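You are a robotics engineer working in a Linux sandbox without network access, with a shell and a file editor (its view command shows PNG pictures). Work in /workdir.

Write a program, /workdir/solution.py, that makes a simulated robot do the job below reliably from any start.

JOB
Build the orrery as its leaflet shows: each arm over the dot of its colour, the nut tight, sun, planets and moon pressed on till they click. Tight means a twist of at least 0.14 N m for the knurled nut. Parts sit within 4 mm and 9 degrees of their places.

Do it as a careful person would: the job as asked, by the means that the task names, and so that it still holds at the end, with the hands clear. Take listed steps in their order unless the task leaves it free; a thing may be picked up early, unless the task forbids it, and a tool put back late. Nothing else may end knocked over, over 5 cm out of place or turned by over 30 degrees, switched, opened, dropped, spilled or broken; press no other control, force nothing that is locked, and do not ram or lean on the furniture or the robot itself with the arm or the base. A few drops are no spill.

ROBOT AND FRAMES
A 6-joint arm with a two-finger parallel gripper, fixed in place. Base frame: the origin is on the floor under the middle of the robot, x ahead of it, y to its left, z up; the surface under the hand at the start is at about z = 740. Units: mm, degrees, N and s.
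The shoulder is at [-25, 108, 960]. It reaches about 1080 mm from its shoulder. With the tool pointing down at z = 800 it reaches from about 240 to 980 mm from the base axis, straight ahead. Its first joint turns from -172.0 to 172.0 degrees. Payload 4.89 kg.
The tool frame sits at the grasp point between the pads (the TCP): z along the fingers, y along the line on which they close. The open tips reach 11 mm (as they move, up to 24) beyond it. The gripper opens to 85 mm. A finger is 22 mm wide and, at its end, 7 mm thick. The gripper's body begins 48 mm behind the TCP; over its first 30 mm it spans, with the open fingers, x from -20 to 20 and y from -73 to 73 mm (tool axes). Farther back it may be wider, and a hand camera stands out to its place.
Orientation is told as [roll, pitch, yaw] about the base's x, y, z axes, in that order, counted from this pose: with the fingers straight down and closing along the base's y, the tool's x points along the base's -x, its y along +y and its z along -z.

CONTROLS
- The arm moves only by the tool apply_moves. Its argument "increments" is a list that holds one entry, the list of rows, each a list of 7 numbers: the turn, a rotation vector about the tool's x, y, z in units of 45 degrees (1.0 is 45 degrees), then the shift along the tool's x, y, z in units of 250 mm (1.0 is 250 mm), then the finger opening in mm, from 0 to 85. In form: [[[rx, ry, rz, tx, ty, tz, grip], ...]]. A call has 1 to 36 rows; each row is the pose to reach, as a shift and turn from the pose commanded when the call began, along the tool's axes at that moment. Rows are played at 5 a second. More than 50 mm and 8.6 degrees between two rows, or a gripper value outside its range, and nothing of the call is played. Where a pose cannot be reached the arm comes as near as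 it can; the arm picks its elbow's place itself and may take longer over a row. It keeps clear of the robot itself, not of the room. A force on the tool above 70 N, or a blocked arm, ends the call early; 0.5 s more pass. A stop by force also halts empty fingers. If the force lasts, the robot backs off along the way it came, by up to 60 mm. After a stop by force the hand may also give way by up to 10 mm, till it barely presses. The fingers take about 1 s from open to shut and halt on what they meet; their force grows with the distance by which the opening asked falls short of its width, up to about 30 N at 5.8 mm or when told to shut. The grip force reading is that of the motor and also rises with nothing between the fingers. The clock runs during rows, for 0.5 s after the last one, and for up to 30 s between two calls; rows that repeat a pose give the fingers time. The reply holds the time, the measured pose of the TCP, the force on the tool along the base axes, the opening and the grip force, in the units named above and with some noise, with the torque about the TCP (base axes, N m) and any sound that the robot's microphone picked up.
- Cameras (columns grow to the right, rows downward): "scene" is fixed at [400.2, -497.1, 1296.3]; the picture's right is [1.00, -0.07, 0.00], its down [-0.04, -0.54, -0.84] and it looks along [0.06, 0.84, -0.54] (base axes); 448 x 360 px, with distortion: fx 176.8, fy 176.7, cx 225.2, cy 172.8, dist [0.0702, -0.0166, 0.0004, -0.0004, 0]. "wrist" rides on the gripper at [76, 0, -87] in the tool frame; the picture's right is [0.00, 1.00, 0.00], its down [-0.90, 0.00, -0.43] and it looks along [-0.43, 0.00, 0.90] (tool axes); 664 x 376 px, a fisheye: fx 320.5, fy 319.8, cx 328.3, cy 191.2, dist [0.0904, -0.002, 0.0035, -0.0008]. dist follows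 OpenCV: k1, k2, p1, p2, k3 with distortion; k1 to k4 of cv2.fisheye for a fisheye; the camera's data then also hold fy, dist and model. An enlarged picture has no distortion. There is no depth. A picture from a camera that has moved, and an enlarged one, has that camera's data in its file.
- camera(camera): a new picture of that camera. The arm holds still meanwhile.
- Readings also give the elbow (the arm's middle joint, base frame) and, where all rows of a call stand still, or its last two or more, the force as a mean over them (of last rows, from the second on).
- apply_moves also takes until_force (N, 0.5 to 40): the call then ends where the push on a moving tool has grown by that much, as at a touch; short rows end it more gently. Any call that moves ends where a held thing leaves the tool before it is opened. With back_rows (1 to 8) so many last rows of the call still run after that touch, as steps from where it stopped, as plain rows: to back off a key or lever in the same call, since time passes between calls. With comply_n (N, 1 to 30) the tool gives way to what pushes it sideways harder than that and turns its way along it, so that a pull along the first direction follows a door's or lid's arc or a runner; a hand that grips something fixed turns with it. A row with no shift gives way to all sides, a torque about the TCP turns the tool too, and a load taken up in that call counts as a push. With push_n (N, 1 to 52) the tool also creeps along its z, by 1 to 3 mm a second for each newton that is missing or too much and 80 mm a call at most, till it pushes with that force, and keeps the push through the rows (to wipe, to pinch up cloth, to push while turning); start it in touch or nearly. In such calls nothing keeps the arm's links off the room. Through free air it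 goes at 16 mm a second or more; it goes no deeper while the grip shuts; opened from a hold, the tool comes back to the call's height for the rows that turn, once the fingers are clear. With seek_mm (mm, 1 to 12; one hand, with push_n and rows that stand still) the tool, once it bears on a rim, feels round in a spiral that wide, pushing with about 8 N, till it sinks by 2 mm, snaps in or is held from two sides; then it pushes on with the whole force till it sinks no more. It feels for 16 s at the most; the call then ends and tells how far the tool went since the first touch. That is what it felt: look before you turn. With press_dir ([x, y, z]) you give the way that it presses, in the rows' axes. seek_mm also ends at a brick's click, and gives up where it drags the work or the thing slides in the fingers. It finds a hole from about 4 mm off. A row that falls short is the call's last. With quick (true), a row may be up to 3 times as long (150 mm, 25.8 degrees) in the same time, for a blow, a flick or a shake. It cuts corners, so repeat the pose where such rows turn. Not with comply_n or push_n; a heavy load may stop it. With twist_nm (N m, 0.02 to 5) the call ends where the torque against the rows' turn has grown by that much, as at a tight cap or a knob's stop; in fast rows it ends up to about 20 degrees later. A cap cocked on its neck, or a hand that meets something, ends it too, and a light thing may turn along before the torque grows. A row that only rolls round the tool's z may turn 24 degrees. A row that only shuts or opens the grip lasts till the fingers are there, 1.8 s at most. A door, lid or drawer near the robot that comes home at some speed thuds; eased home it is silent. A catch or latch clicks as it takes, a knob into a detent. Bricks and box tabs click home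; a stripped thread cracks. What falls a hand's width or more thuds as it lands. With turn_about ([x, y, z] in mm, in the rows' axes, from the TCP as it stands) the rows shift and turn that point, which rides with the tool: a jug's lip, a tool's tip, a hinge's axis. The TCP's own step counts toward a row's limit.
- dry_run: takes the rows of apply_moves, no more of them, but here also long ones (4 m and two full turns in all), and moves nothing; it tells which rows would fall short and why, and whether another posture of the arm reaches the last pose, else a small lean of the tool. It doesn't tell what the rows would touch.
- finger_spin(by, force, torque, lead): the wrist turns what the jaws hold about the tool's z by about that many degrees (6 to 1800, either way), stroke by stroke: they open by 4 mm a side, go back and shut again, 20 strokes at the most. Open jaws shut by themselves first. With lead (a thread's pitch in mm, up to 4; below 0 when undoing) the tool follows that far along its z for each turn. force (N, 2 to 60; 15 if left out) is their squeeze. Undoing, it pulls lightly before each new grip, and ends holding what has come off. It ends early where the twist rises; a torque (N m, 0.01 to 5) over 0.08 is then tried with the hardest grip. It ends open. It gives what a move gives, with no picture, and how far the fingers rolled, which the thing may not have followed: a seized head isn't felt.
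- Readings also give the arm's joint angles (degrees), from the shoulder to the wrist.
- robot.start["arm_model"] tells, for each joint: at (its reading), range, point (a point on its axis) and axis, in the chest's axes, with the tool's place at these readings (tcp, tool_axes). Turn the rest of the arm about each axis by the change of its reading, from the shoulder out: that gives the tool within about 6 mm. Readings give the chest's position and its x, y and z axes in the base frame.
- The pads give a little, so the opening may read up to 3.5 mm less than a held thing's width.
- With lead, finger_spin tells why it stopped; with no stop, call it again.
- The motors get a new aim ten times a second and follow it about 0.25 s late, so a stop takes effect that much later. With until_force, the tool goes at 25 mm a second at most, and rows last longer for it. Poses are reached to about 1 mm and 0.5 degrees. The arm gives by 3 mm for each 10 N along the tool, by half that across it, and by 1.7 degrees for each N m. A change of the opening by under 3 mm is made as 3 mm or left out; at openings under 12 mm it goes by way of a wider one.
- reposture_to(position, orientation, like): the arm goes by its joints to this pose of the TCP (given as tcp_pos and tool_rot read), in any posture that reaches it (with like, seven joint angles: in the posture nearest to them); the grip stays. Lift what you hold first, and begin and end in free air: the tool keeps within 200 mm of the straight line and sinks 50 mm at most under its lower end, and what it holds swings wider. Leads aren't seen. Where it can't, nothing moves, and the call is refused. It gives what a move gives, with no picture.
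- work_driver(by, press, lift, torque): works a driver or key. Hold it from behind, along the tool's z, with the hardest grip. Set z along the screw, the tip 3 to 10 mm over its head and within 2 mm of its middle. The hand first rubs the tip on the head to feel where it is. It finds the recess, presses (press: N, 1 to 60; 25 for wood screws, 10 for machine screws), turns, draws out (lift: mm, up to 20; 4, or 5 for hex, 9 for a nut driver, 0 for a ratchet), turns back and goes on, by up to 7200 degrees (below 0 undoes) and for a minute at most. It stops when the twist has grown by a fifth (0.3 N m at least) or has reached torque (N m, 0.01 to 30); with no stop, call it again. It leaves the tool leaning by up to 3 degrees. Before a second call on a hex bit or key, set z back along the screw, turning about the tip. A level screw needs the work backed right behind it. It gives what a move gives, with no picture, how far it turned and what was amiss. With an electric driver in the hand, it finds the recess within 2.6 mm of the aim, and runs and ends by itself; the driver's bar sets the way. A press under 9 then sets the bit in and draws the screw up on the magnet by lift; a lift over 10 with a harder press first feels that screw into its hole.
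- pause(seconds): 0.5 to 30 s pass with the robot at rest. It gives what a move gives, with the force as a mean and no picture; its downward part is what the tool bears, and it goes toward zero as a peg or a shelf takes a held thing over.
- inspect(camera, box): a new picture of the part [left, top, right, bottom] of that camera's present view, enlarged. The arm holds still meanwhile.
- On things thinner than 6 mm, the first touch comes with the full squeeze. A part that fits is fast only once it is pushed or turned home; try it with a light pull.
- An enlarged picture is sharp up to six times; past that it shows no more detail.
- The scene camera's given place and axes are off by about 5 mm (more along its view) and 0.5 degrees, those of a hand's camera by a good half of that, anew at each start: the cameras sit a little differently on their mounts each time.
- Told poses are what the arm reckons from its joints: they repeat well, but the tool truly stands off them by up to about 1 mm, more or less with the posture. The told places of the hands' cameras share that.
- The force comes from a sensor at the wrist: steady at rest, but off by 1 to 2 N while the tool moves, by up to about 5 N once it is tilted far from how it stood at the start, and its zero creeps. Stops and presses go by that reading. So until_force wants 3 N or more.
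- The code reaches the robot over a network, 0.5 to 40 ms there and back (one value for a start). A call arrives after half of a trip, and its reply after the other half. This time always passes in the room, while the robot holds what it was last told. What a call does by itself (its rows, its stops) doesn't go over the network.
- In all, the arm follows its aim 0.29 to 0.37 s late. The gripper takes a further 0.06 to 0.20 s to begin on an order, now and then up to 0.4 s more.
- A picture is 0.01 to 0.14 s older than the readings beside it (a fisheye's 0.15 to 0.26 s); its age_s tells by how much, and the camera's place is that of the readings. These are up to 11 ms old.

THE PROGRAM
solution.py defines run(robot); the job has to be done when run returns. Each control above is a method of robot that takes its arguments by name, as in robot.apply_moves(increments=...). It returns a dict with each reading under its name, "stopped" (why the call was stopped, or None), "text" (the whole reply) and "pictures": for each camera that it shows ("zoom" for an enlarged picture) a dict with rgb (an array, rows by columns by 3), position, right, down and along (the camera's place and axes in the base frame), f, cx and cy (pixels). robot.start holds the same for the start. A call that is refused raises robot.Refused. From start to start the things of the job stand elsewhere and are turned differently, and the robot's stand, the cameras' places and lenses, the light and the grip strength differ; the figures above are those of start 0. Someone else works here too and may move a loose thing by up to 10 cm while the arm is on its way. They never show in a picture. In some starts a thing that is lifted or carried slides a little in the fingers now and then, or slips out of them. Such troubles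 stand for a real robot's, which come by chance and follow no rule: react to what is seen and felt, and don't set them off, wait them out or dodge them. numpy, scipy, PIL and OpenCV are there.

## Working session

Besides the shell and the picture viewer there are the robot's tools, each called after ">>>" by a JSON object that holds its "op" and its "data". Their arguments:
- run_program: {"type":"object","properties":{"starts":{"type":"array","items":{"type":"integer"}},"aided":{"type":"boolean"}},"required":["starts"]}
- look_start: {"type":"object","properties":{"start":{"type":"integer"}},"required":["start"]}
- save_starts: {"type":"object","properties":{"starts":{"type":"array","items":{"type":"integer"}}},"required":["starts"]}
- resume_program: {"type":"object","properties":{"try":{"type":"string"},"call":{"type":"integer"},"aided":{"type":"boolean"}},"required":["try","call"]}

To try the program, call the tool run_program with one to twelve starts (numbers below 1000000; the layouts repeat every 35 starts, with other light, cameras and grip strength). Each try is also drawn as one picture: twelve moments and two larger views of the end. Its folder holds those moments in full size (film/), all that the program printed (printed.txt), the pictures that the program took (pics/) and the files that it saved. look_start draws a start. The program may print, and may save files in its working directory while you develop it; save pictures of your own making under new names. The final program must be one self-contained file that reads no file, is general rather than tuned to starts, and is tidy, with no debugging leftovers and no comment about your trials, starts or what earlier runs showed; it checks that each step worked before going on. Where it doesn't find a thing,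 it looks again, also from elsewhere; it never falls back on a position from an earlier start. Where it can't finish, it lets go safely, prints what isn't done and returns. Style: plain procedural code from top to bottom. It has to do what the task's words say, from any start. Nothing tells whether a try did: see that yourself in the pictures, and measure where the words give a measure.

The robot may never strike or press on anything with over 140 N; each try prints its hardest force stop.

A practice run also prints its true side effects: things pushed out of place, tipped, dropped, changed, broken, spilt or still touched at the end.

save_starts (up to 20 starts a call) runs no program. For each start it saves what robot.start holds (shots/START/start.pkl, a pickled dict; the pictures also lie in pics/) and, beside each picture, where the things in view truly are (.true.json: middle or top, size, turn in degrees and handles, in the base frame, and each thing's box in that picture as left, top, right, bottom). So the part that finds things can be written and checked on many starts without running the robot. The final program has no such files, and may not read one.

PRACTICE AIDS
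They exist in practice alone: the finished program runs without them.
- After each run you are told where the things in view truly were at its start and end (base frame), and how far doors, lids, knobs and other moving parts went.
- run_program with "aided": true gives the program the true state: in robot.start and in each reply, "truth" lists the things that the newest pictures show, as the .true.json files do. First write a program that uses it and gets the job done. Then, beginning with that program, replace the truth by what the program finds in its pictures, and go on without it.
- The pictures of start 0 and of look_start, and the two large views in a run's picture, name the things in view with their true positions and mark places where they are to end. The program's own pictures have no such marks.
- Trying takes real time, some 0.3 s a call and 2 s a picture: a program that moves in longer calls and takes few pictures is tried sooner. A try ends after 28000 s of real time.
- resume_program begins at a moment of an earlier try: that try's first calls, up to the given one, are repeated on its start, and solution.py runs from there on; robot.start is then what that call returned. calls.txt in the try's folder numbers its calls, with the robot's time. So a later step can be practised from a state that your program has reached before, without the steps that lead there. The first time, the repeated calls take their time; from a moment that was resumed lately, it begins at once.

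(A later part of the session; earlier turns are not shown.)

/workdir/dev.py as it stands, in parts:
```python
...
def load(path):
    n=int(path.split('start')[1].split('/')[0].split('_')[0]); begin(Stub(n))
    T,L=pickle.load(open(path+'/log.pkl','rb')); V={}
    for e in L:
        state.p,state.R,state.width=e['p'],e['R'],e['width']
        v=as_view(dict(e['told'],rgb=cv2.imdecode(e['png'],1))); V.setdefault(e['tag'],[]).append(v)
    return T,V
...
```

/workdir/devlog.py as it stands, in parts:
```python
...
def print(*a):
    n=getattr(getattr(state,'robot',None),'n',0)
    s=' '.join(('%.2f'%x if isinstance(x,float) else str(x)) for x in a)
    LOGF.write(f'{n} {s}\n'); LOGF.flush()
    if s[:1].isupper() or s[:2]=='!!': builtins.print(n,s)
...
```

```bash
cd /workdir && cat > t_self2.py <<'EOF'
import pickle,numpy as np,sys,collections
M={}; exec(open('/tmp/final_029.py').read(),M)
np.set_printoptions(precision=0,suppress=True,linewidth=200)
J=[]
for n in (23,2):
    arm,out=pickle.load(open(f'runs/033_start{n}/self.pkl','rb')); M['state'].arm=arm
    print(collections.Counter(o[2] for o in out)); print([o[3] for o in out if o[1] is None][0])
    for o in [o for o in out if 'shoulder' in o[2]][:4]:
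        print(o[3]); print(np.array([M['posture'](*w).joints for w in o[0][:9]]))
    J+=[M['posture'](*w).joints for way,k,_,_ in out for w in way[:k]]
J=np.array(J)
for a in range(-70,90,10):
    s=J[(J[:,0]>=a)&(J[:,0]<a+10)]
    if len(s): print(a,len(s),'min lift',s[:,1].min().round(),'max pitch',s[:,3].max().round(),'max bend',s[:,2].max().round())
print(J[J[:,3]>235])
EOF
python t_self2.py; grep -n "reachable(\|fly(\|approach(" src/*.py | cut -c1-170
```

```text
Counter({'': 413, 'joint 6 at its end (1 is at the shoulder)': 28, "the arm would meet the robot's body": 9})
every row is in reach
would fall short: row 7, 8, 9, 10, 11, 12, 13, 14, 15, 16, 17, 18, 19, 20, 21, 22, 23, 24, 25, 26, 27, 28, 29, 30, 31, 32 (row 7: joint 6 at its end (1 is at the shoulder); short by 12.0 mm and 40.0 degrees; another posture of the arm reaches the last pose)
[[   9.   16.   97.  112.   90.  -31.]
 [  16.   14.  102.  116.   90.  -50.]
 [  24.   15.  105.  120.   90.  -68.]
 [  32.   17.  106.  123.   90.  -87.]
 [  40.   20.  105.  125.   90. -106.]
 [  47.   25.  102.  127.   90. -124.]
 [  55.   30.   97.  127.   90. -143.]
 [  61.   36.   90.  126.   90. -161.]
 [  61.   35.   93.  128.   90. -162.]]
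would fall short: row 7, 8, 9, 10, 11, 12, 13, 14, 15, 16, 17, 18, 19, 20, 21, 22, 23, 24, 25, 26, 27, 28, 29, 30, 31, 32, 33, 34, 35, 36 (row 7: joint 6 at its end (1 is at the shoulder); short by 16.0 mm and 60.0 degrees; another posture of the arm reaches the last pose)
[[ -5.  11. 101. 119.  91.   6.]
 [-14.   6. 110. 130.  90.  25.]
 [-24.   3. 117. 140.  87.  43.]
 [-36.   1. 122. 149.  81.  62.]
 [-47.   3. 124. 157.  73.  80.]
 [-57.   7. 124. 163.  64.  99.]
 [-66.  13. 121. 168.  55. 118.]
 [-73.  21. 115. 171.  46. 136.]
 [-73.  20. 116. 172.  46. 136.]]
would fall short: row 8, 9, 10, 11, 12, 13, 14, 15, 16, 17, 18, 19, 20, 21, 22, 23, 24, 25, 26, 27, 28, 29, 30, 31, 32, 33, 34, 35, 36 (row 8: joint 6 at its end (1 is at the shoulder); short by 13.0 mm and 58.0 degrees; another posture of the arm reaches the last pose)
[[ -5.  15.  95. 110.  90.   5.]
 [-12.  14.  98. 112.  90.  22.]
 [-19.  14.  99. 113.  90.  39.]
 [-26.  14.  99. 114.  90.  57.]
 [-33.  16.  98. 114.  90.  74.]
 [-39.  20.  94. 114.  90.  91.]
 [-45.  24.  90. 113.  90. 108.]
 [-50.  29.  83. 112.  90. 126.]
 [-50.  27.  86. 113.  90. 125.]]
would fall short: row 7, 8, 9, 10, 11, 12, 13, 14, 15, 16, 17, 18, 19, 20, 21, 22, 23, 24, 25, 26, 27, 28, 29, 30, 31, 32, 33, 34, 35, 36 (row 7: joint 6 at its end (1 is at the shoulder); short by 12.0 mm and 54.0 degrees; another posture of the arm reaches the last pose)
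[[ -3.  17.  94. 112.  90.   8.]
 [ -9.  18.  97. 115.  90.  28.]
 [-15.  19.  99. 118.  90.  49.]
 [-21.  21. 100. 120.  90.  69.]
 [-26.  23.  99. 122.  90.  89.]
 [-31.  27.  97. 124.  90. 110.]
 [-36.  31.  94. 125.  90. 130.]
 [-40.  36.  90. 125.  90. 151.]
 [-40.  34.  92. 127.  90. 150.]]
Counter({'': 389, 'joint 6 at its end (1 is at the shoulder)': 51, "the arm would meet the robot's body": 10})
every row is in reach
would fall short: row 8, 9, 10, 11, 12, 13, 14, 15, 16, 17, 18, 19, 20, 21, 22, 23, 24, 25, 26, 27, 28, 29, 30, 31, 32, 33, 34, 35, 36 (row 8: joint 6 at its end (1 is at the shoulder); short by 15.0 mm and 65.0 degrees; another posture of the arm reaches the last pose)
[[ -4.  17.  96. 113.  90.   4.]
 [-11.  17. 101. 118.  90.  20.]
 [-19.  18. 104. 122.  90.  37.]
 [-25.  21. 105. 126.  90.  53.]
 [-32.  25. 105. 130.  90.  69.]
 [-38.  30. 102. 132.  90.  86.]
 [-43.  36.  98. 133.  90. 102.]
 [-48.  42.  92. 134.  90. 119.]
 [-48.  41.  94. 134.  90. 118.]]
would fall short: row 8, 9, 10, 11, 12, 13, 14, 15, 16, 17, 18, 19, 20, 21, 22, 23, 24, 25, 26, 27, 28, 29, 30, 31, 32, 33, 34, 35, 36 (row 8: joint 6 at its end (1 is at the shoulder); short by 5.0 mm and 18.0 degrees; another posture of the arm reaches the last pose)
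[[   8.   18.   95.  113.   90.  -32.]
 [  13.   19.   98.  117.   90.  -51.]
 [  19.   21.  100.  121.   90.  -70.]
 [  24.   24.  101.  125.   90.  -89.]
 [  30.   28.  101.  129.   90. -108.]
 [  35.   32.   99.  131.   90. -127.]
 [  40.   37.   96.  133.   90. -146.]
 [  45.   42.   92.  134.   90. -165.]
 [  45.   41.   93.  135.   90. -165.]]
would fall short: row 7, 8, 9, 10, 11, 12, 13, 14, 15, 16, 17, 18, 19, 20, 21, 22, 23, 24, 25, 26, 27, 28, 29, 30 (row 7: joint 6 at its end (1 is at the shoulder); short by 14.0 mm and 52.0 degrees; another posture of the arm reaches the last pose)
[[  11.   16.   97.  114.   94.  -29.]
 [  19.   16.  102.  118.   98.  -46.]
 [  29.   19.  103.  120.  101.  -63.]
 [  38.   23.  102.  119.  104.  -80.]
 [  47.   29.   98.  116.  107.  -97.]
 [  55.   36.   90.  112.  108. -113.]
 [  62.   44.   80.  104.  109. -130.]
 [  68.   53.   66.   95.  109. -147.]
 [  68.   52.   70.   97.  109. -147.]]
would fall short: row 8, 9, 10, 11, 12, 13, 14, 15, 16, 17, 18, 19, 20, 21, 22, 23, 24, 25, 26, 27, 28, 29, 30, 31, 32, 33, 34, 35, 36 (row 8: joint 6 at its end (1 is at the shoulder); short by 3.0 mm and 16.0 degrees; another posture of the arm reaches the last pose)
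[[  0.  17.  97. 121.  90.  10.]
 [ -2.  18. 103. 133.  90.  32.]
 [ -5.  19. 109. 147.  88.  55.]
 [ -8.  22. 114. 160.  87.  77.]
 [-10.  27. 117. 174.  85. 100.]
 [-13.  33. 119. 188.  82. 122.]
 [-16.  39. 119. 201.  79. 144.]
 [-19.  47. 118. 213.  75. 167.]
 [-20.  47. 119. 213.  75. 167.]]
-70 1399 min lift -31.0 max pitch 245.0 max bend 159.0
-60 1758 min lift -63.0 max pitch 235.0 max bend 157.0
-50 1791 min lift -48.0 max pitch 251.0 max bend 159.0
-40 2034 min lift -36.0 max pitch 248.0 max bend 160.0
-30 2325 min lift -37.0 max pitch 227.0 max bend 159.0
-20 2699 min lift -36.0 max pitch 209.0 max bend 158.0
-10 2721 min lift -30.0 max pitch 247.0 max bend 159.0
0 2898 min lift -35.0 max pitch 232.0 max bend 154.0
10 2578 min lift -34.0 max pitch 198.0 max bend 158.0
20 2354 min lift -32.0 max pitch 247.0 max bend 159.0
30 1666 min lift -19.0 max pitch 232.0 max bend 160.0
40 1775 min lift -19.0 max pitch 218.0 max bend 152.0
50 1491 min lift -16.0 max pitch 214.0 max bend 155.0
60 875 min lift -12.0 max pitch 196.0 max bend 151.0
70 162 min lift -2.0 max pitch 183.0 max bend 138.0
80 3 min lift 34.0 max pitch 186.0 max bend 144.0
[[  -1.   45.  150.  236.  105. -161.]
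 [  -1.   46.  151.  239.  105. -161.]
 [  -1.   47.  152.  241.  105. -161.]
 [  -2.   48.  154.  244.  105. -162.]
 [  -2.   50.  155.  247.  104. -162.]
 [  29.   43.  149.  236.   83.   -7.]
 [  28.   44.  151.  239.   83.   -8.]
 [  27.   45.  153.  241.   82.   -8.]
 [  26.   46.  154.  244.   81.   -9.]
 [  25.   47.  156.  247.   81.  -10.]
 [ -60.   36.  150.  235.  101. -171.]
 [ -60.   36.  151.  237.  100. -171.]
 [ -61.   37.  153.  240.  100. -172.]
 [ -61.   38.  155.  242.   99. -172.]
 [ -62.   39.  157.  245.   99. -172.]
 [ -37.   52.  134.  237.   87.  100.]
 [ -37.   53.  136.  239.   86.  100.]
 [ -38.   53.  138.  242.   86.   99.]
 [ -39.   54.  140.  245.   85.   99.]
 [ -39.   55.  143.  248.   85.   98.]
 [ -40.   56.  145.  251.   84.   97.]]
src/c_arm.py:46:def reachable(p, R, slack=6.0):
src/i_move.py:16:    return reachable(p, R, 10) and reachable(at_height(p, max(p[2] + 50, TABLE + 170)), R, 6)
src/i_move.py:44:def fly(p, R):
src/i_move.py:50:    if not all(reachable(*pose, 1) for pose in way):
src/i_move.py:55:        if not all(reachable(*pose, 1) for pose in way):
src/i_move.py:61:def approach(p, R, leeway=2.5):
src/i_move.py:63:    fly(p, R)
src/i_move.py:76:            if reachable(*pose, 15):
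src/i_move.py:77:                return approach(*pose)
src/j_find.py:14:    if not reachable(at_height(state.p, SURVEY_HEIGHT), state.R):
src/j_find.py:16:        fly(at_height(state.arm.origin + heading(pan) * 600, TABLE + 220), tool_frame(pan))
src/j_find.py:26:        if reachable(*pose) and move(*pose):
src/j_find.py:144:        approach(*best.pose)
src/k_grip.py:194:    approach(grasp.p, grasp.R, grasp.leeway)
src/k_grip.py:240:    approach(*pose_for(state.hold, plan.at + UP * 22, plan.axes))
src/k_grip.py:245:    if not reachable(p, R) or crowding(obstacles(part), p + UP * 2, R, hand_shape(round(state.width)), 0) > 3:
src/l_mount.py:21:        if free_to_turn and reachable(p, R, 15) and reachable(at_height(p, TABLE + 215), R, 6):
src/l_mount.py:98:        approach(*pose_for(state.hold, at_height(state.base, THREAD_TOP + 14), axes))
src/l_mount.py:180:    approach(p, R)
src/l_mount.py:282:    approach(*pose_for(state.hold, top + UP * (part.stem + 15), R @ state.hold[1]))
```

```bash
cd /workdir && cat src/j_find.py; cat src/h_map.py
```

```text
# ---------------------------------------------------------------- finding things

SURVEY_HEIGHT = TABLE + 380.0


def survey_pose(pan, outer=False):
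    radius, yaw, lean = (800, 150, 22) if outer else (420, 0, 5)
    R = tool_frame(pan + yaw, lean)
    return at_height(state.arm.origin + heading(pan) * radius, SURVEY_HEIGHT + 90) - R @ state.lens.eye, R


def rise_to_survey():
    """Takes the hand up, drawing it in first where it is far out."""
    if not reachable(at_height(state.p, SURVEY_HEIGHT), state.R):
        pan = pan_of(state.p)
        fly(at_height(state.arm.origin + heading(pan) * 600, TABLE + 220), tool_frame(pan))
    move(at_height(state.p, max(state.p[2], SURVEY_HEIGHT)))


def calibrate(place):
    """Looks at the dial from several sides for its place and the camera's mount. Tells whether the views agree."""
    point, views, places = at_height(place, DIAL), [], []
    stations = ((0, -5, 400, 0), (-110, 0, 290, 0), (0, -5, 290, 0), (110, 0, 290, 0), (60, 0, 300, 20))
    for yaw, lean, distance, raised in stations:
        pose = viewing_pose(point, distance, pan_of(point) + yaw, lean, raised)
        if reachable(*pose) and move(*pose):
            views.append(close_view(point, 80))
            place, quality = fit_dial(views[-1], np.r_[place[:3], 0.0], 12)
            places.append(place)
            if quality < 0.5:
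                return False
    place, mount, error = fit_mount(views, places)
    print('calibrate', place, mount, error) #dbg
    if error < 0.35:
        state.base, state.mount, state.dots = place, mount, read_dots(views, place)
    return error < 0.35


def find_base():
    rise_to_survey()
    first = pan_of(state.p)
    for offset in (0, 0, 30, 60, 20, -20, -50, -80, -40, 0):
        move(*survey_pose(np.clip(first + offset, -120, 120)))
        view = wide_view()
        place = spot_dial(view, on_level(view, view.centre, DIAL), 480)
        if place is not None:
            pixels = project(view, np.vstack([circle(at_height(place, TABLE), r)[:, :3] for r in (110, 140, 170, 200)]))
            state.wood = np.median(sample(log_colours(view), pixels)[shown(view, pixels)], 0)
            if calibrate(place):
                return
            rise_to_survey()
    raise Trouble("the orrery's base is not to be seen")


def base_in_place():
    """Tells whether the camera sees the dial about where it was, and if so takes the base's place from that."""
    view = close_view(at_height(state.base, DIAL), 72)
    place, quality = fit_dial(view, state.base, 3)
    note('dial', [view], lambda v: dial_outline(place), quality, place - state.base) #dbg
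    if quality > 0.48:
        state.base = place
    return quality > 0.48


def find_base_again():
    """Looks round about for a base that may have been moved."""
    middle = at_height(state.base, DIAL)
    for yaw, distance in ((0, 400), (70, 400), (-70, 450)):
        go_to_see(middle, distance, pan_of(middle) + yaw, 10, 8)
        place = spot_dial(close_view(middle, 190), middle, 140)
        if place is not None:
            point = at_height(place, DIAL)
            go_to_see(point, 320, pan_of(point), 0, 15)
            view = close_view(point, 75)
            place, quality = fit_dial(view, place, 4)
            note('dial moved', [view], lambda v: dial_outline(place), quality, place - state.base) #dbg
            if quality > 0.45:
                state.base = place + [0, 0, turn_of_dial(view, place)]
                forget_clutter(BASE_SHAPE + at_height(place, 0))
                return
    raise Trouble("the base is not where it was")


def turn_of_dial(view, place):
    """The multiple of 60 degrees to add to a dial's yaw for its dots to have their colours."""
    costs = dot_costs([view], place)
    return 60.0 * np.argmin([sum(costs[(k + round(state.dots[colour] / 60)) % 6][i] for i, colour in enumerate(ARMS))
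                             for k in range(6)])


def likely_places(part):
    """Where the survey may show a part, the likeliest first. Places amid tall things count less."""
    low = state.table | ((state.clutter > 0) & (state.clutter < TABLE + 20))
    low = cv2.dilate(low.astype(np.uint8), disc((part.width / 2 + 9) / CELL))
    found = sightings(state.survey, part, state.base, 580)
    for sighting in found:
        sighting.score *= 1.0 if low[cells(sighting.at)] else 0.3
    return sorted((one for one in found if one.score > 0.15), key=lambda sighting: -sighting.score)


def survey():
    """Pictures the whole table from above, maps it and notes roughly where the loose parts are."""
    rise_to_survey()
    pan, wide, state.survey = pan_of(at_height(state.base, DIAL)) + wrapped(6.0 * state.surveys, 17), [], []
    state.surveys += 1
    for outer, offsets in ((False, (44, 22, 0, -22, -44)), (True, (-30, -15, 0, 15, 30))):
        for offset in offsets:
            move(*survey_pose(pan + offset, outer))
            wide.append(wide_view())
            reply = state.robot.inspect(camera="wrist", box=[158, 0, 498, 340])
            state.survey.append(as_view(reply["pictures"]["zoom"]))
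    map_clutter(wide + state.survey)
    loose = [part for part in state.parts.values() if not part.mounted]
    for part in loose:
        part.at = None
    for part in loose:
        for sighting in likely_places(part)[:1]:
            if sighting.score > 0.35:
                part.at, part.axes = sighting.at, turn(UP, sighting.yaw)
        print('survey', part.name, part.at) #dbg
    for part in state.parts.values():
        if part.mounted or (part.at is not None and part.kind != "sphere"):
            forget_clutter(cloud(part, part.at, part.axes))
    move(*survey_pose(pan))


def look_at(point, radius, without=None, count=2):
    """Enlarged pictures of a place from sides that nothing hides it from; with more than two, well over the fingers."""
    maps, options, views = obstacles(without), [], []
    for yaw in pan_of(point) + np.arange(-135, 136, 22.5):
        for lean in (0, 10, -12, -24):
            for farther in (0, 70):
                p, R = viewing_pose(point, 250 + 0.7 * radius + farther, yaw, lean, 9 * (count > 2))
                if within_reach(p, R):
                    sight = unit(camera_at(p, R).eye - point)
                    ray = point + sight * np.arange(16, 200, 4.0)[:, None]
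                    hidden = (maps.near[0][cells(ray)] > ray[:, 2]).sum()
                    cost = 3 * crowding(maps, p, R, hand_shape(round(state.grip)))
                    cost += min(hidden, 6) + 0.03 * abs(lean) + farther / 100
                    options.append(Record(pose=(p, R), sight=sight, cost=cost, roll=posture(p, R).joints[5]))
    while options and len(views) < count:
        roll = posture(*state.aim).joints[5]
        best = min(options, key=lambda option: option.cost + abs(option.roll - roll) / 300)
        approach(*best.pose)
        views.append(close_view(point, radius))
        for option in options:
            option.cost += 0.3 * max(0.0, 34 - angle_between(option.sight, best.sight))
    return views


def close_fits(views, part, middle, radius):
    """Poses of a part that close views bear out."""
    for sighting in sightings(views, part, middle, radius)[:2]:
        if part.kind == "sphere":
            fit = fit_sphere(views, part, sighting.at)
        else:
            fit = fit_ring(views, part, sighting.at, sighting.yaw)
        note(part.name, views, lambda v: part_outline(part, fit[0], fit[1], v.eye), fit[2], fit[0], angle_between(fit[1][:, 2], UP)) #dbg
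        if fit[2] > 0.58 and has_room(part, *fit[:2]):
            yield fit[:2]
    for at, axes, quality in fit_fallen(views, part, middle, radius)[:1]:
        note('fallen ' + part.name, views, lambda v: ring_outline(part, at, axes, v.eye), quality, at, tilt_of(axes)) #dbg
        if quality > 0.5:
            yield (at, axes) if is_lying(part, axes) else fit_ring(views, part, at, bearing(axes[:, 0]))[:2]


def look_for(part, at, axes):
    """Looks closely for a part near this pose, and notes its pose if it is there."""
    out = part.reach / 2 if part.kind == "arm" else 0.0
    middle, radius = at + axes[:, 0] * out, 50 + 0.8 * out
    views = look_at(at_height(middle, max(middle[2], TABLE) + 6), radius, part, 3 if part.fell and out else 2)
    for part.at, part.axes in close_fits(views, part, middle, radius) if views else []:
        forget_clutter(cloud(part, part.at, part.axes))
        return True
    note(part.name + ' not there', views, None, at) #dbg
    return False


def follow_up(part, found, views, middle, radius):
    """Looks closely at sightings of a part, then where the views may show it fallen. Tells whether it is found."""
    return (any(look_for(part, one.at, turn(UP, one.yaw)) for one in found)
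            or any(look_for(part, at, np.eye(3)) for at in brass_spots(views, part, middle, radius + 70))
            or any(look_for(part, at, axes) for at, axes, _ in fit_fallen(views, part, middle, radius)[:3]))


def locate(part):
    """Finds a loose part: where it was last seen, round about there, or anywhere on the table."""
    if part.at is not None:
        last = part.at
        if look_for(part, last, part.axes):
            return
        part.at, last = None, at_height(last, TABLE + 10)
        radius = 170 + 0.5 * getattr(part, "reach", 0)
        views = look_at(last, radius, count=4)
        if views and follow_up(part, sightings(views, part, last, radius)[:2], views, last, radius):
            return
    if not part.fell and follow_up(part, likely_places(part)[:5], [], state.base, 580):
        return
    survey()
    part.at, part.fell = None, True
    if not follow_up(part, likely_places(part)[:6], state.survey, state.base, 580):
        raise Trouble(f"the {part.name} is not to be seen")


def see_held():
    """Measures from a picture how the held part sits in the fingers. Gives the picture."""
    part = state.held
    at, axes = held_pose()
    view = close_view(at + axes[:, 2] * (part.height if part.kind != "sphere" else -3), 33)

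    def in_sight(*pose):
        outline = part_outline(part, *pose, view.eye)
        return usable(view, outline, project(view, outline[:, :3])).sum() + 1

    def score(pose):
        return edge_score(view, part_outline(part, *pose, view.eye), 5.0) * min(in_sight(*pose) / expected, 1)

    def merit(place, frame, quality):
        return (quality * min(in_sight(place, frame) / expected, 1) - 0.03 * max(length(place - at) - 2, 0)
                - 0.007 * max(angle_between(frame[:, 2], axes[:, 2]) - 3, 0))

    aside, expected = unit(np.cross(at - view.eye, state.R[:, 1])), in_sight(at, axes)
    slid = [(at + aside * shift, axes) for shift in np.arange(-10, 10.1, 1.0)]
    turned = [(place, turn(hinge, angle) @ axes) for place, _ in slid
              for hinge in state.R.T[:2] for angle in (-30, -20, -10, 10, 20, 30)]
    fits = [fit_part([view], part, *start, [2, 0.5, 2, 3, 5, 4], frame=state.R)
            for start in ((at, axes), max(slid, key=score), max(turned, key=score))]
    fits.append(fit_part([view], part, at, axes, [1, 0.3, 0.2, 0.4, 0.4, 0.8], frame=state.R))
    print('held fits', np.array([merit(*fit) for fit in fits]) * 100) #dbg
    at, axes, quality = fits[np.argmax(np.add([merit(*fit) for fit in fits], [0.04, 0.01, 0, 0]))]
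    note('held', [view], lambda v: part_outline(part, at, axes, v.eye), quality, state.R.T @ (at - held_pose()[0]), Rotation.from_matrix(state.R.T @ axes @ state.hold[1].T).as_rotvec(degrees=True)) #dbg
    if quality < (0.33 if part.kind == "sphere" else 0.45):
        raise Trouble(f"the {part.name} does not sit in the fingers as it should")
    state.hold = state.R.T @ (at - state.p), state.R.T @ axes
    return view


# ---------------------------------------------------------------- what stands in the way
# Maps hold, for each cell of the table, the height of what stands there, or 0.

CELL, MAP_CELLS = 2.0, 720
LEVELS = np.array([0, 4, 9, 14, 20, 26, 33, 41, 50, 60, 72, 86, 100, 115, 130, 150, 180, 220, 260, 300.0])
BASE_SHAPE = np.vstack([drum(BASE_RADIUS, TABLE, DIAL), drum(20, DIAL, SEAT), drum(3, SEAT, THREAD_TOP)])


def cells(points):
    index = np.clip(((points[..., :2] - state.corner) / CELL + 0.5).astype(int), 0, MAP_CELLS - 1)
    return index[..., 1], index[..., 0]


def cells_behind(view, labels):
    """For each level and cell, the label of the pixel that lies in line with it."""
    pixels = grid_pixels(view, level_grid(view.eye[:2] - 900, 900, CELL, TABLE))
    flat = cv2.remap(labels.astype(np.uint8), pixels, None, cv2.INTER_NEAREST)
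    layers = []
    for scale in (view.eye[2] - TABLE) / (view.eye[2] - TABLE - LEVELS):
        offset = ((state.corner - view.eye[:2]) * scale + 900) / CELL
        layers.append(cv2.warpAffine(flat, np.c_[np.eye(2) * scale, offset], (MAP_CELLS, MAP_CELLS),
                                     flags=cv2.INTER_NEAREST | cv2.WARP_INVERSE_MAP))
    return np.array(layers)


def map_clutter(views):
    """Maps the bare table, and how high things may stand: up to where the views see past them to table or board."""
    state.corner = state.base[:2] - MAP_CELLS * CELL / 2
    empty, seen = np.zeros((2, len(LEVELS), MAP_CELLS, MAP_CELLS), np.uint8)
    for view in map(copy, views):
        tint, clear = tints(view), cv2.dilate(finger_mask(view), disc(6)) == 0
        table = (length(tint[..., :2]) < 0.085) & (tint[..., 2] > -0.75) & (tint[..., 2] < 0.42)
        board = (length((tint[..., :2] - [-0.06, -0.18]) / [0.2, 0.135]) < 1) & (tint[..., 2] > -0.8)
        table = cv2.morphologyEx(table.astype(np.uint8), cv2.MORPH_OPEN, disc(view.focal[0] / 90))
        board = cv2.morphologyEx(board.astype(np.uint8), cv2.MORPH_OPEN, disc(view.focal[0] / 45))
        behind = cells_behind(view, clear * (1 + np.where(table, 2, board)))
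        empty += behind >= np.where(LEVELS < 14, 3, 2)[:, None, None]
        seen += behind > 0
    solid = [empty[i] < (0.2 if level < 14 else 0.4) * seen[i] for i, level in enumerate(LEVELS[:-1])]
    heights = LEVELS[np.logical_and.accumulate(solid).sum(0)].astype(np.float32)
    heights = np.minimum(heights, 150 + CELL * cv2.distanceTransform((heights > 50).astype(np.uint8), cv2.DIST_L2, 3))
    heights = np.maximum(heights, cv2.morphologyEx(heights * (heights > 50), cv2.MORPH_CLOSE, disc(5)))
    state.clutter = (TABLE + heights) * (heights > 0)
    state.table = empty[0] > 0.4 * seen[0]
    forget_clutter(BASE_SHAPE + at_height(state.base, 0))


def forget_clutter(points):
    """Takes a thing whose place is known off the map of the clutter."""
    under = np.zeros(state.clutter.shape, np.uint8)
    under[cells(points)] = 1
    under = cv2.dilate(under, disc(2)) > 0
    state.clutter[under], state.table[under] = 0, True


def height_map(without=None, built=()):
    """The clutter, the base and the parts, but for one; those in built are taken as mounted."""
    heights = state.clutter.copy()
    clouds = [BASE_SHAPE + at_height(state.base, 0)]
    for part in state.parts.values():
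        if part is not without and (part.mounted or part.name in built):
            clouds.append(cloud(part, *mounted_pose(part)))
        elif part is not without and part is not state.held and part.at is not None:
            clouds.append(cloud(part, part.at, part.axes))
    points = np.vstack(clouds)
    np.maximum.at(heights, cells(points), points[:, 2])
    return heights


def widened(heights, margin):
    grown = cv2.dilate(heights, disc(margin / CELL))
    return grown + 0.7 * margin * (grown > 0)


def link_heights(heights):
    """A map of how low the middle line of the arm's links may pass."""
    coarse = np.maximum(cv2.dilate(heights, np.ones((4, 4)))[2::4, 2::4], TABLE)
    profile = ((24, 62), (40, 50), (48, 40), (56, 25), (64, 5))
    low = np.max([cv2.dilate(coarse, disc(out / CELL / 4)) + up for out, up in profile], 0)
    return low.repeat(4, 0).repeat(4, 1)


def obstacles(without=None, built=()):
    """Height maps for the links and, with ever wider margins, for the hand."""
    heights = height_map(without, built)
    return Record(links=link_heights(heights), touch=np.maximum(widened(heights, 1.5), TABLE + 0.9),
                  near=[widened(heights, margin) for margin in (4.0, 8.0, 16.0)])


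def box_points(low, high, step):
    counts = (np.subtract(high, low) / step).astype(int) + 2
    points = np.stack(np.meshgrid(*map(np.linspace, low, high, counts)), -1).reshape(-1, 3)
    return points[np.any((points == low) | (points == high), 1)]


@lru_cache
def hand_shape(*widths):
    """Points on the hand in its own axes, with the fingers at each of these openings."""
    half = [box_points(low, high, 4.0 if i < 2 else 7.0)
            for width in widths for i, (low, high) in enumerate(hand_boxes(width))]
    half += [box_points([-22, 0, -88], [22, 56 + max(widths) / 4, -48], 7.0),
             box_points([40, 0, -124], [103, 17, -80], 7.0), box_points([-61, 0, -124], [-38, 18, -80], 7.0)]
    half = np.vstack(half)
    return np.vstack([half, half * [1, -1, 1], drum(43, -200, -86)[::5]])


def link_depth(links, p, R):
    """How far the wrist and forearm dip into a map of link heights."""
    chain = posture(p, R).chain
    points = np.linspace(chain[:-1], chain[1:], 20)
    return (links[cells(points)] - points[..., 2]).max()


def crowding(maps, p, R, body, care=1.0):
    """How near the arm and the points of body (in the tool's axes) come to things; 10 or more is a touch."""
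    points = p + body @ R.T
    where, cost = cells(points), (max(link_depth(maps.links, p, R), 0.0) / 3) ** 2
    for weight, heights in zip((10.0, 3.0 * care, care, 0.4 * care), [maps.touch] + maps.near):
        depth = np.clip(heights[where] - points[:, 2], 0, 40)
        cost += weight * (min(depth.max() * 3, 1) + depth.sum() / 2000)
    return cost


def free_spots(part, room):
    """Places of bare table with room for a part, within reach and clear of the finished orrery, the nearest first."""
    orrery = np.vstack([cloud(other, *mounted_pose(other)) for other in state.parts.values()])
    taken = np.zeros(state.clutter.shape, np.uint8)
    taken[cells(orrery)] = 1
    bare = state.table & (height_map(part) == 0) & (cv2.dilate(taken, disc(45 / CELL)) == 0)
    free = CELL * cv2.distanceTransform(bare.astype(np.uint8), cv2.DIST_L2, 5)[::6, ::6]
    grid = level_grid(state.corner, MAP_CELLS, CELL, TABLE)[::6, ::6]
    reach, aside = length((grid - state.arm.origin)[..., :2]), length(grid[..., :2] - state.base[:2])
    points = grid[(free > room) & (reach > 400) & (reach < 860) & (aside > 170) & (aside < 450)]
    spots = []
    while len(points) and len(spots) < 30:
        spots.append(points[(length(points[:, :2] - part.at[:2]) + length(points[:, :2] - state.base[:2])).argmin()])
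        points = points[length(points - spots[-1]) > 40]
    return spots
```

```bash
cd /workdir && cat src/l_mount.py
```

```text
# ---------------------------------------------------------------- getting a part ready

BLOCKED = 90.0      # A grasp that costs more would run into something.


def before(part):
    """The names of the parts that are mounted before this one."""
    names = list(state.parts)
    return names[:names.index(part.name)]


def plan_mounting(part, hold, maps):
    """The axes in which a part, held so, is best mounted, with the cost of that."""
    at, axes = mounted_pose(part)
    at = at + UP * GEAR_DROP * (part.kind == "gear")
    body, best = hand_shape(round(part.width), round(part.width + 10)), Record(cost=np.inf)
    for yaw in range(0, 360, {"arm": 360, "gear": 60}.get(part.kind, 20)):
        p, R = pose_for(hold, at, turn(UP, yaw) @ axes)
        roll = posture(p, R).joints[5]
        free_to_turn = part.kind == "arm" or abs(roll) < 120
        if free_to_turn and reachable(p, R, 15) and reachable(at_height(p, TABLE + 215), R, 6):
            cost = crowding(maps, p, R, body, 0.15) + abs(roll) / 1000
            best = Record(cost=cost, axes=turn(UP, yaw) @ axes) if cost < best.cost else best
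    return best


def mounting_grasp(part, at, axes, maps):
    """The best grasp in which a part can be both taken and mounted."""
    def mounting_cost(grasp):
        return plan_mounting(part, (grasp.R.T @ (at - grasp.p), grasp.R.T @ axes), maps).cost

    grasps = [grasp for grasp in firm_grasps(part, at, axes) if part.kind != "nut" or grasp.R[2, 2] < -0.999]
    return best_grasp(part, grasps, maps, mounting_cost)


def next_grasp(part, at, axes, maps):
    """The grasp that brings a part on: to stand it up if it lies, else to mount it."""
    if is_lying(part, axes):
        return best_grasp(part, (leaning_grasps if part.kind == "sphere" else righting_grasps)(part, at, axes), maps[0])
    return mounting_grasp(part, at, axes, maps[1])


def cost_of(grasp):
    return grasp.cost if grasp else 1000.0


def make_ready(part, dearest=np.inf):
    """Stands a part up and moves it into the clear as needed. Gives the grasp in which to mount it."""
    def next_cost(at, axes):
        return cost_of(next_grasp(part, at, axes, maps))

    for moves in range(6):
        locate(part)
        maps = obstacles(part), obstacles(part, before(part))
        grasp, lying = next_grasp(part, part.at, part.axes, maps), is_lying(part, part.axes)
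        easy = best_grasp(part, all_grasps(part, part.at, part.axes), maps[0]) if cost_of(grasp) > 4.5 else None
        print('ready?', part.name, 'lying' * bool(lying), '%.1f %.1f' % (cost_of(grasp), cost_of(easy))) #dbg
        if min(cost_of(grasp), cost_of(easy)) > dearest:
            raise Trouble("it is hemmed in, so others go first")
        if cost_of(easy) + 2.5 < cost_of(grasp) and cost_of(easy) < BLOCKED and moves < 3:
            take(part, easy)
            set_down(tilt_of(part.axes) if lying else 0.0, next_cost if lying or part.kind != "sphere" else None)
        elif cost_of(grasp) > BLOCKED:
            break
        elif lying:
            take(part, grasp)
            set_down(grasp.tilt, next_cost if grasp.tilt > 60 else None)
        else:
            return grasp
    raise Trouble(f"there is no way to take the {part.name} for mounting")


def make_room(part):
    """Moves a part away now if the parts mounted before it will leave no room to take it."""
    if part.at is None or cost_of(mounting_grasp(part, part.at, part.axes, obstacles(part, before(part)))) > 4.5:
        make_ready(part)


# ---------------------------------------------------------------- mounting

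GEAR_DROP, THREAD_PITCH, THREAD_START = 40.0, 1.0, TABLE + 129
TIPPING_MOMENT = 2100.0     # N mm about the base's rim that a press stays under.


def mounted_axes(part):
    """The axes in which the held part is to go on the orrery."""
    plan = plan_mounting(part, state.hold, obstacles(part))
    print('mount plan', part.name, plan.cost) #dbg
    if plan.cost > 30:
        raise Trouble(f"there is no room to mount the {part.name} as it is held")
    return plan.axes


def line_up_ring(part):
    """Brings the held ring over the column. Gives the tool's pose for any height of the ring's underside."""
    for _ in range(3):
        axes, yaw = mounted_axes(part), state.base[2]
        approach(*pose_for(state.hold, at_height(state.base, THREAD_TOP + 14), axes))
        if base_in_place():
            see_held()
            axes = turn(UP, state.base[2] - yaw) @ axes
            return lambda z: pose_for(state.hold, at_height(state.base, z), axes)
        find_base_again()
    raise Trouble("the base is not to be seen under the hand")


def sink(push, enough, rows=6):
    """Pushes the held part down till it is lower than enough or sinks no more. Gives its height."""
    for _ in range(12):
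        start = held_pose()[0][2]
        stand(rows, push_n=push, comply_n=2, press_dir=-UP)
        print('sink', push, held_pose()[0][2] - enough, state.force) #dbg
        if not enough < held_pose()[0][2] < start - 0.6:
            break
    return held_pose()[0][2]


def mount_ring(part):
    """Slides the gear or an arm down the hexagonal column."""
    take(part, make_ready(part))
    pose_at = line_up_ring(part)
    move(*pose_at(THREAD_TOP + 8))
    if not move(*pose_at(HEX_TOP + 3), step=5, until_force=6):
        raise Trouble(f"the {part.name} did not go over the thread")
    goal = part.seat + GEAR_DROP * (part.kind == "gear")
    p, R = pose_at(HEX_TOP + 2)
    for shift in 1.2 * heading(np.array([0, 180, 90, 270, 0])):
        if sink(7, HEX_TOP - 6, 5) < HEX_TOP - 3:
            break
        move(p + shift, R, step=3)
    else:
        raise Trouble(f"the {part.name} did not go on the column")
    if part.kind == "gear":
        move(at_height(state.p, state.p[2] + goal - held_pose()[0][2]), step=4, comply_n=2)
    elif sink(8, goal + 1, int(np.clip((held_pose()[0][2] - goal) / 3 + 6, 6, 34))) > goal + 1.5:
        sink(15, goal + 1)
    if held_pose()[0][2] > goal + 4:
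        raise Trouble(f"the {part.name} stuck on the column")
    if held_pose()[0][2] < goal - 5 and part.kind == "arm":
        below = state.parts[before(part)[-1]]
        below.at, below.mounted, below.fell = None, False, True
        raise Trouble(f"the {below.name} is not under it")
    let_go()
    part.mounted, (part.at, part.axes) = True, mounted_pose(part)


def mount_nut(part):
    """Sets the nut on the thread and turns it till it is tight."""
    take(part, make_ready(part))
    pose_at = line_up_ring(part)
    move(*pose_at(THREAD_TOP + 4))
    if sink(5, THREAD_START + 1, 12) > THREAD_TOP - 4:
        stand(10, push_n=8, seek_mm=3)
        print('nut seek', held_pose()[0][2], state.reply['text'][-200:]) #dbg
        if sink(5, THREAD_START + 1, 12) > THREAD_TOP - 4:
            raise Trouble("the nut did not go on the thread")
    let_go()
    p, R = pose_at(THREAD_START)
    for turns in range(2, 18, 2):
        move(*pose_at(max(THREAD_START + 2 - turns, part.seat + 2)))
        spin(720, torque=0.22)
        print('spin', held_pose()[0][2], state.reply['stopped']) #dbg
        if state.reply["stopped"]:
            break
    tight = "torque" in (state.reply["stopped"] or "")
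    top, quality = measure_pin(state.parts["sun"], R)
    if not tight or (turns < 6 and (quality < 0.5 or top[2] > THREAD_TOP + 1.5)):
        take_nut_off(part, p, R)
        raise Trouble("the nut did not come tight on the arms")
    part.mounted, (part.at, part.axes) = True, mounted_pose(part)


def spin(degrees, **options):
    take_readings(state.robot.finger_spin(by=degrees, force=20, lead=np.sign(degrees) * THREAD_PITCH, **options))
    state.grip = state.width


def take_nut_off(part, p, R):
    """Unscrews the nut, with the hand about this pose, till it is held."""
    approach(p, R)
    for _ in range(6):
        spin(-720)
        print('undo', held_pose()[0][2], state.reply['stopped'], state.width) #dbg
        if abs(state.width - part.width + 1) < 3:
            state.held, state.grip = part, 0.0
            move(state.p + UP * 25, step=5)
            return
        set_grip(part.width + 10)
        move(p, R)


def pin_outline(part, top, eye):
    if part.name == "sun":
        return placed(top_outline(state.parts["nut"]), top - UP * (THREAD_TOP - state.parts["nut"].seat), np.eye(3))
    collar = circle(top - UP * PIN_LENGTH, COLLAR_RADIUS)
    return np.vstack([collar, rod_sides(top - UP * 1.5, top - UP * 6, 2.0, eye, 6), circle(top, 1.35, count=12)])


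def measure_pin(part, R):
    """The top of a sphere's pin, seen from either side of this orientation of the tool, and how well it is seen."""
    top, views = pin_place(part), []
    for side in (45, -45):
        go_to_see(top, 190, bearing(R[:, 1]) - 90 + side, min(np.degrees(np.arcsin(R[2, 0])), 0), 6)
        views.append(close_view(top - UP * 6, 28))
    top, quality = fit_anywhere(views, lambda x, view: pin_outline(part, x, view.eye), top, np.arange(-6, 7.0), 8)
    note('pin', views, lambda v: pin_outline(part, top, v.eye), quality, top - pin_place(part)) #dbg
    return top, quality


def find_pin(part, R):
    top, quality = measure_pin(part, R)
    if quality < 0.5:
        find_base_again()
        raise Trouble(f"the pin for the {part.name} is not where it should be")
    return top


def check_pin(part, top, view):
    """The top of a pin, shifted level to where a later picture shows it, if it does."""
    shift, _ = best_shift([view], lambda _: pin_outline(part, top, view.eye), 4)
    seen, quality = fit_outline([view], lambda x, _: pin_outline(part, x, view.eye), top + shift, (1.0, 0.6, 0.35),
                                np.array([3, 3, 0.05]))
    print('pin again', quality, seen - top) #dbg
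    return seen if quality > 0.75 else top


def work_onto_pin(part, top):
    """Slides the held sphere down its pin, rocking it so that it cannot stay cocked, and eases off the springy arm."""
    def depth():
        return top[2] - (held_pose()[0][2] - part.stem)

    sink(5, top[2] + part.stem - 3)
    print('on pin', held_pose()[0] - UP * part.stem - top, state.force, state.heard) #dbg
    if depth() < 1.5:
        stand(10, push_n=8, seek_mm=2, press_dir=-UP)
        print('seek', held_pose()[0] - UP * part.stem - top, state.reply['text'][-200:]) #dbg
    if depth() < 1.5 or depth() > PIN_LENGTH + 9:
        raise Trouble(f"the {part.name} did not go on its pin")
    if "snap" not in state.heard:
        p, R = state.aim
        pivot = held_pose()[0] - UP * (part.stem - 3)
        rocks = [turn(heading(720 * share), 3.0 * np.sin(np.pi * share)) @ turn(UP, 10 * np.sin(2 * np.pi * share))
                 for share in np.linspace(0, 1, 25)[1:]]
        play([(pivot + rock @ (p - pivot), rock @ R) for rock in rocks], push_n=6, press_dir=-UP)
        print('rocked', held_pose()[0] - UP * part.stem - top, state.force, state.heard) #dbg
    if "snap" not in state.heard:
        if depth() < 5.5:
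            raise Trouble(f"the {part.name} did not slide down its pin")
        stand(8, push_n=2, press_dir=-UP)
        print('eased', held_pose()[0] - UP * part.stem - top, state.force, state.heard) #dbg


def press_home(part):
    """Presses on the ball with the shut fingertips till it clicks, swaying as the post leans out under the load."""
    R = state.R if state.R[2, 2] < -0.99 else swing(state.R[:, 2], -UP) @ state.R
    p = part.at + UP * part.radius - R[:, 2] * tip_reach(0)
    move(at_height(state.p, p[2] + 16))
    move(p + UP * 16, R)
    set_grip(0)
    if move(p - UP * 10, R, step=3, until_force=4):
        part.at, part.fell = at_height(part.at, TABLE), True
        raise Trouble(f"the {part.name} is not on its pin")
    out = at_height(pin_place(part), 0) - at_height(state.base, 0)
    sways = [unit(out) * shift for shift in (0.7, 1.5, 2.2, 2.2, 1.1, 0, -0.8, -0.8, 0)]
    sways += [turn(UP, 720 * share) @ unit(out) * 2.5 * np.sin(np.pi * share) for share in np.linspace(0, 1, 19)[1:]]
    for push in (push for push in (14, 20, 25, 31, 38, 46) if push * (length(out) - BASE_RADIUS) < TIPPING_MOMENT):
        stand(6, push_n=push, comply_n=2, press_dir=-UP)
        print('press', push, state.p - p, state.force, state.heard, angle_between(state.R[:, 2], R[:, 2]), state.width) #dbg
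        if "snap" not in state.heard and push >= 20:
            play([(state.p + sway, state.R) for sway in sways], push_n=push, press_dir=-UP)
            print('sway', push, state.p - p, state.force, state.heard) #dbg
        if "snap" in state.heard:
            break
    move(at_height(state.p, p[2] + 20), step=4)


def mount_sphere(part):
    """Puts a sphere on its pin and presses it on till it clicks."""
    take(part, make_ready(part))
    R = pose_for(state.hold, part.at, mounted_axes(part))[1]
    top = find_pin(part, R)
    approach(*pose_for(state.hold, top + UP * (part.stem + 15), R @ state.hold[1]))
    hold = state.hold
    top = check_pin(part, top, see_held())
    if tilt_of(held_pose()[1]) > 4:
        # Edges behind the sleeve can mislead, so it is seen again against another background.
        state.hold = hold
        move(state.p + UP * 40)
        see_held()
    if tilt_of(held_pose()[1]) > 10:
        raise Trouble(f"the {part.name} has turned in the fingers")
    axes = swing(held_pose()[1][:, 2], UP) @ held_pose()[1]
    move(*pose_for(state.hold, top + UP * (part.stem + 3), axes), step=14)
    state.heard = ""
    work_onto_pin(part, top)
    let_go()
    if "snap" not in state.heard:
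        press_home(part)
    if "snap" not in state.heard:
        raise Trouble(f"the {part.name} did not click")
    part.mounted, (part.at, part.axes) = True, mounted_pose(part)
```

```bash
cd /workdir && ls runs/029_start29/pics | grep png | tr '\n' ' ' | cut -c1-3000; echo; ls runs/029_start29/film; python - <<'EOF'
import json,glob,numpy as np
for f in sorted(glob.glob('runs/029_start29/pics/*.json')):
    if 'true' in f: continue
    j=json.load(open(f))
    p=np.array(j['position']); a=np.array(j['along']); t=p+a*(745-p[2])/a[2]
    print(f.split('/')[-1][:-5],t[:2].round().astype(int),end=' | ')
EOF
```

```text
000_scene.png 000_wrist.png 003_wrist.png 006_zoom.png 008_zoom.png 011_zoom.png 013_zoom.png 016_zoom.png 020_wrist.png 021_zoom.png 023_wrist.png 024_zoom.png 026_wrist.png 027_zoom.png 030_wrist.png 031_zoom.png 033_wrist.png 034_zoom.png 037_wrist.png 038_zoom.png 040_wrist.png 041_zoom.png 043_wrist.png 044_zoom.png 047_wrist.png 048_zoom.png 050_wrist.png 051_zoom.png 055_zoom.png 058_zoom.png 061_zoom.png 063_zoom.png 073_zoom.png 079_zoom.png 081_zoom.png 084_zoom.png 086_zoom.png 100_zoom.png 103_zoom.png 112_zoom.png 118_zoom.png 120_zoom.png 123_zoom.png 125_zoom.png 127_zoom.png 129_zoom.png 142_zoom.png 145_zoom.png 153_zoom.png 159_zoom.png 161_zoom.png 163_zoom.png 166_zoom.png 178_zoom.png 180_zoom.png 188_zoom.png 194_zoom.png 196_zoom.png 199_zoom.png 202_zoom.png 211_zoom.png 216_zoom.png 219_zoom.png 221_zoom.png 223_zoom.png 235_zoom.png 237_zoom.png 245_zoom.png 250_zoom.png 253_zoom.png 255_zoom.png 257_zoom.png 269_zoom.png 271_zoom.png 280_zoom.png 285_zoom.png 288_zoom.png 290_zoom.png 292_zoom.png 300_zoom.png 305_zoom.png 307_zoom.png 309_zoom.png 311_zoom.png 323_zoom.png 325_zoom.png 328_zoom.png 330_zoom.png 342_zoom.png 344_zoom.png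 346_zoom.png 349_zoom.png 361_zoom.png 363_zoom.png 365_zoom.png 369_zoom.png 372_zoom.png 375_zoom.png 377_zoom.png 379_zoom.png 384_zoom.png 388_zoom.png 391_zoom.png 394_zoom.png 396_zoom.png 398_zoom.png 402_zoom.png 405_zoom.png 409_zoom.png 412_zoom.png 414_zoom.png 416_zoom.png 421_zoom.png 424_zoom.png 427_zoom.png 431_zoom.png 433_zoom.png 435_zoom.png 439_zoom.png 442_zoom.png 445_zoom.png 448_zoom.png 450_zoom.png 453_zoom.png 457_zoom.png 460_zoom.png 463_zoom.png 466_zoom.png 468_zoom.png 470_zoom.png 473_zoom.png 477_zoom.png 480_zoom.png 483_zoom.png 487_wrist.png 488_zoom.png 490_wrist.png 491_zoom.png 493_wrist.png 494_zoom.png 496_wrist.png 497_zoom.png 499_wrist.png 500_zoom.png 502_wrist.png 503_zoom.png 505_wrist.png 506_zoom.png 508_wrist.png 509_zoom.png 511_wrist.png 512_zoom.png 514_wrist.png 515_zoom.png 520_zoom.png 522_zoom.png 529_zoom.png 530_zoom.png 537_zoom.png 539_zoom.png 547_zoom.png 548_zoom.png 555_zoom.png 557_zoom.png 564_zoom.png 565_zoom.png 574_zoom.png 576_zoom.png 583_zoom.png 584_zoom.png 592_zoom.png 594_zoom.png 603_zoom.png 604_zoom.png 612_zoom.png 614_zoom.png 620_zoom.png 621_zoom.png 629_zoom.png 631_zoom.png 639_zoom.png 640_zoom.png 647_zoom.png 650_zoom.png 656_zoom.png 657_zoom.png 671_zoom.png 673_zoom.png 675_zoom.png 678_zoom.png 680_zoom.png 682_zoom.png 684_zoom.png 686_zoom.png 688_zoom.png 690_zoom.png 692_zoom.png 694_zoom.png 696_zoom.png 699_zoom.png 702_zoom.png 704_zoom.png 711_zoom.png 713_zoom.png 715_zoom.png 728_zoom.png 731_zoom.png 737_zoom.png 739_zoom.png 741_zoom.png 756_zoom.png 758_zoom.png 764_zoom.png 766_zoom.png 768_zoom.png 781_zoom.png 783_zoom.png 790_zoom.png 792_zoom.png 795_zoom.png 810_zoom.png 813_zoom.png 819_zoom.png 821_zoom.png 823_zoom.png 840_zoom.png 842_zoom.png 848_zoom.png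 850_zoom.png 

00_0s.png
01_74s.png
02_119s.png
03_203s.png
04_325s.png
05_463s.png
06_717s.png
07_935s.png
08_1168s.png
09_1486s.png
10_1776s.png
11_2181s.png
000_scene [1331 1100] | 000_wrist [653 217] | 003_wrist [599 250] | 006_zoom [694 238] | 008_zoom [685 225] | 011_zoom [695 238] | 013_zoom [680 241] | 016_zoom [704 356] | 020_wrist [311 540] | 021_zoom [311 540] | 023_wrist [494 405] | 024_zoom [494 405] | 026_wrist [615 213] | 027_zoom [615 213] | 030_wrist [654 -12] | 031_zoom [654 -12] | 033_wrist [ 607 -232] | 034_zoom [ 607 -232] | 037_wrist [ 828 -107] | 038_zoom [ 828 -107] | 040_wrist [831  95] | 041_zoom [831  95] | 043_wrist [778 291] | 044_zoom [778 291] | 047_wrist [680 469] | 048_zoom [680 469] | 050_wrist [537 611] | 051_zoom [537 611] | 055_zoom [604 132] | 058_zoom [623 147] | 061_zoom [888 188] | 063_zoom [914 204] | 073_zoom [903  95] | 079_zoom [922  77] | 081_zoom [921  93] | 084_zoom [803 -24] | 086_zoom [791 -26] | 100_zoom [669  55] | 103_zoom [658  55] | 112_zoom [633  87] | 118_zoom [653  68] | 120_zoom [670  70] | 123_zoom [793 210] | 125_zoom [807 201] | 127_zoom [735  12] | 129_zoom [727  10] | 142_zoom [686  -5] | 145_zoom [692   0] | 153_zoom [696   9] | 159_zoom [693   8] | 161_zoom [680   7] | 163_zoom [591  65] | 166_zoom [591  60] | 178_zoom [577  51] | 180_zoom [581  50] | 188_zoom [579  48] | 194_zoom [587  49] | 196_zoom [579  56] | 199_zoom [791 292] | 202_zoom [792 280] | 211_zoom [628 415] | 216_zoom [620 405] | 219_zoom [607 401] | 221_zoom [888 260] | 223_zoom [892 260] | 235_zoom [566 376] | 237_zoom [570 373] | 245_zoom [570 381] | 250_zoom [568 381] | 253_zoom [557 374] | 255_zoom [605 121] | 257_zoom [622 126] | 269_zoom [510 151] | 271_zoom [500 149] | 280_zoom [510 111] | 285_zoom [513 133] | 288_zoom [530 138] |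 290_zoom [812 187] | 292_zoom [798 185] | 300_zoom [632  25] | 305_zoom [626  21] | 307_zoom [636  12] | 309_zoom [335 383] | 311_zoom [334 382] | 323_zoom [381 378] | 325_zoom [381 377] | 328_zoom [753 367] | 330_zoom [752 367] | 342_zoom [574 469] | 344_zoom [576 469] | 346_zoom [549 193] | 349_zoom [549 192] | 361_zoom [495 277] | 363_zoom [495 275] | 365_zoom [157 498] | 369_zoom [159 500] | 372_zoom [213 555] | 375_zoom [216 553] | 377_zoom [270 612] | 379_zoom [270 612] | 384_zoom [157 497] | 388_zoom [160 499] | 391_zoom [214 555] | 394_zoom [214 553] | 396_zoom [270 611] | 398_zoom [270 613] | 402_zoom [157 498] | 405_zoom [160 498] | 409_zoom [214 553] | 412_zoom [215 553] | 414_zoom [270 612] | 416_zoom [270 613] | 421_zoom [158 499] | 424_zoom [158 500] | 427_zoom [214 553] | 431_zoom [215 553] | 433_zoom [270 612] | 435_zoom [270 613] | 439_zoom [161 498] | 442_zoom [160 497] | 445_zoom [215 553] | 448_zoom [216 553] | 450_zoom [270 613] | 453_zoom [270 612] | 457_zoom [159 499] | 460_zoom [159 499] | 463_zoom [214 554] | 466_zoom [214 552] | 468_zoom [270 613] | 470_zoom [270 612] | 473_zoom [1024  500] | 477_zoom [1019  500] | 480_zoom [1072  429] | 483_zoom [1073  429] | 487_wrist [255 560] | 488_zoom [255 561] | 490_wrist [450 446] | 491_zoom [450 446] | 493_wrist [590 268] | 494_zoom [590 268] | 496_wrist [654  52] | 497_zoom [654  52] | 499_wrist [ 628 -174] | 500_zoom [ 628 -174] | 502_wrist [836 -25] | 503_zoom [836 -25] | 505_wrist [817 174] | 506_zoom [817 174] | 508_wrist [744 366] | 509_zoom [744 366] | 511_wrist [627 529] | 512_zoom [627 529] | 514_wrist [470 659] | 515_zoom [470 659] | 520_zoom [616 114] | 522_zoom [615 115] | 529_zoom [737 248] | 530_zoom [737 248] | 537_zoom [505 354] | 539_zoom [504 353] | 547_zoom [841 200] | 548_zoom [841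 200] | 555_zoom [520 495] | 557_zoom [520 496] | 564_zoom [798 351] | 565_zoom [798 351] | 574_zoom [381 377] | 576_zoom [380 377] | 583_zoom [700 189] | 584_zoom [700 189] | 592_zoom [425 190] | 594_zoom [425 193] | 603_zoom [700 190] | 604_zoom [700 190] | 612_zoom [675 487] | 614_zoom [677 489] | 620_zoom [647 202] | 621_zoom [647 202] | 629_zoom [577 469] | 631_zoom [576 468] | 639_zoom [739 226] | 640_zoom [739 226] | 647_zoom [493 274] | 650_zoom [493 275] | 656_zoom [738 249] | 657_zoom [738 249] | 671_zoom [738 314] | 673_zoom [761 189] | 675_zoom [1077 -128] | 678_zoom [1084 -156] | 680_zoom [1121  -95] | 682_zoom [1128 -199] | 684_zoom [1103 -224] | 686_zoom [1141 -128] | 688_zoom [ 969 -162] | 690_zoom [ 973 -146] | 692_zoom [ 955 -149] | 694_zoom [ 953 -161] | 696_zoom [1076 -129] | 699_zoom [1082 -155] | 702_zoom [573 375] | 704_zoom [561 378] | 711_zoom [730 258] | 713_zoom [741 135] | 715_zoom [726 196] | 728_zoom [612 413] | 731_zoom [638 411] | 737_zoom [682 364] | 739_zoom [715 246] | 741_zoom [692 302] | 756_zoom [583  41] | 758_zoom [573  36] | 764_zoom [848 342] | 766_zoom [871 219] | 768_zoom [855 280] | 781_zoom [701  -6] | 783_zoom [687 -16] | 790_zoom [819 334] | 792_zoom [840 212] | 795_zoom [824 271] | 810_zoom [639   7] | 813_zoom [627  -2] | 819_zoom [639 286] | 821_zoom [661 164] | 823_zoom [647 224] | 840_zoom [683  42] | 842_zoom [653  41] | 848_zoom [835 217] | 850_zoom [836  92] | 852_zoom [830 152] | 868_zoom [940  87] | 870_zoom [931 105] | 876_zoom [786 440] | 878_zoom [787 316] | 881_zoom [780 378] | 896_zoom [551 141] | 899_zoom [540 118] | 905_zoom [717 324] | 907_zoom [771 209] | 909_zoom [742 265] | 
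```

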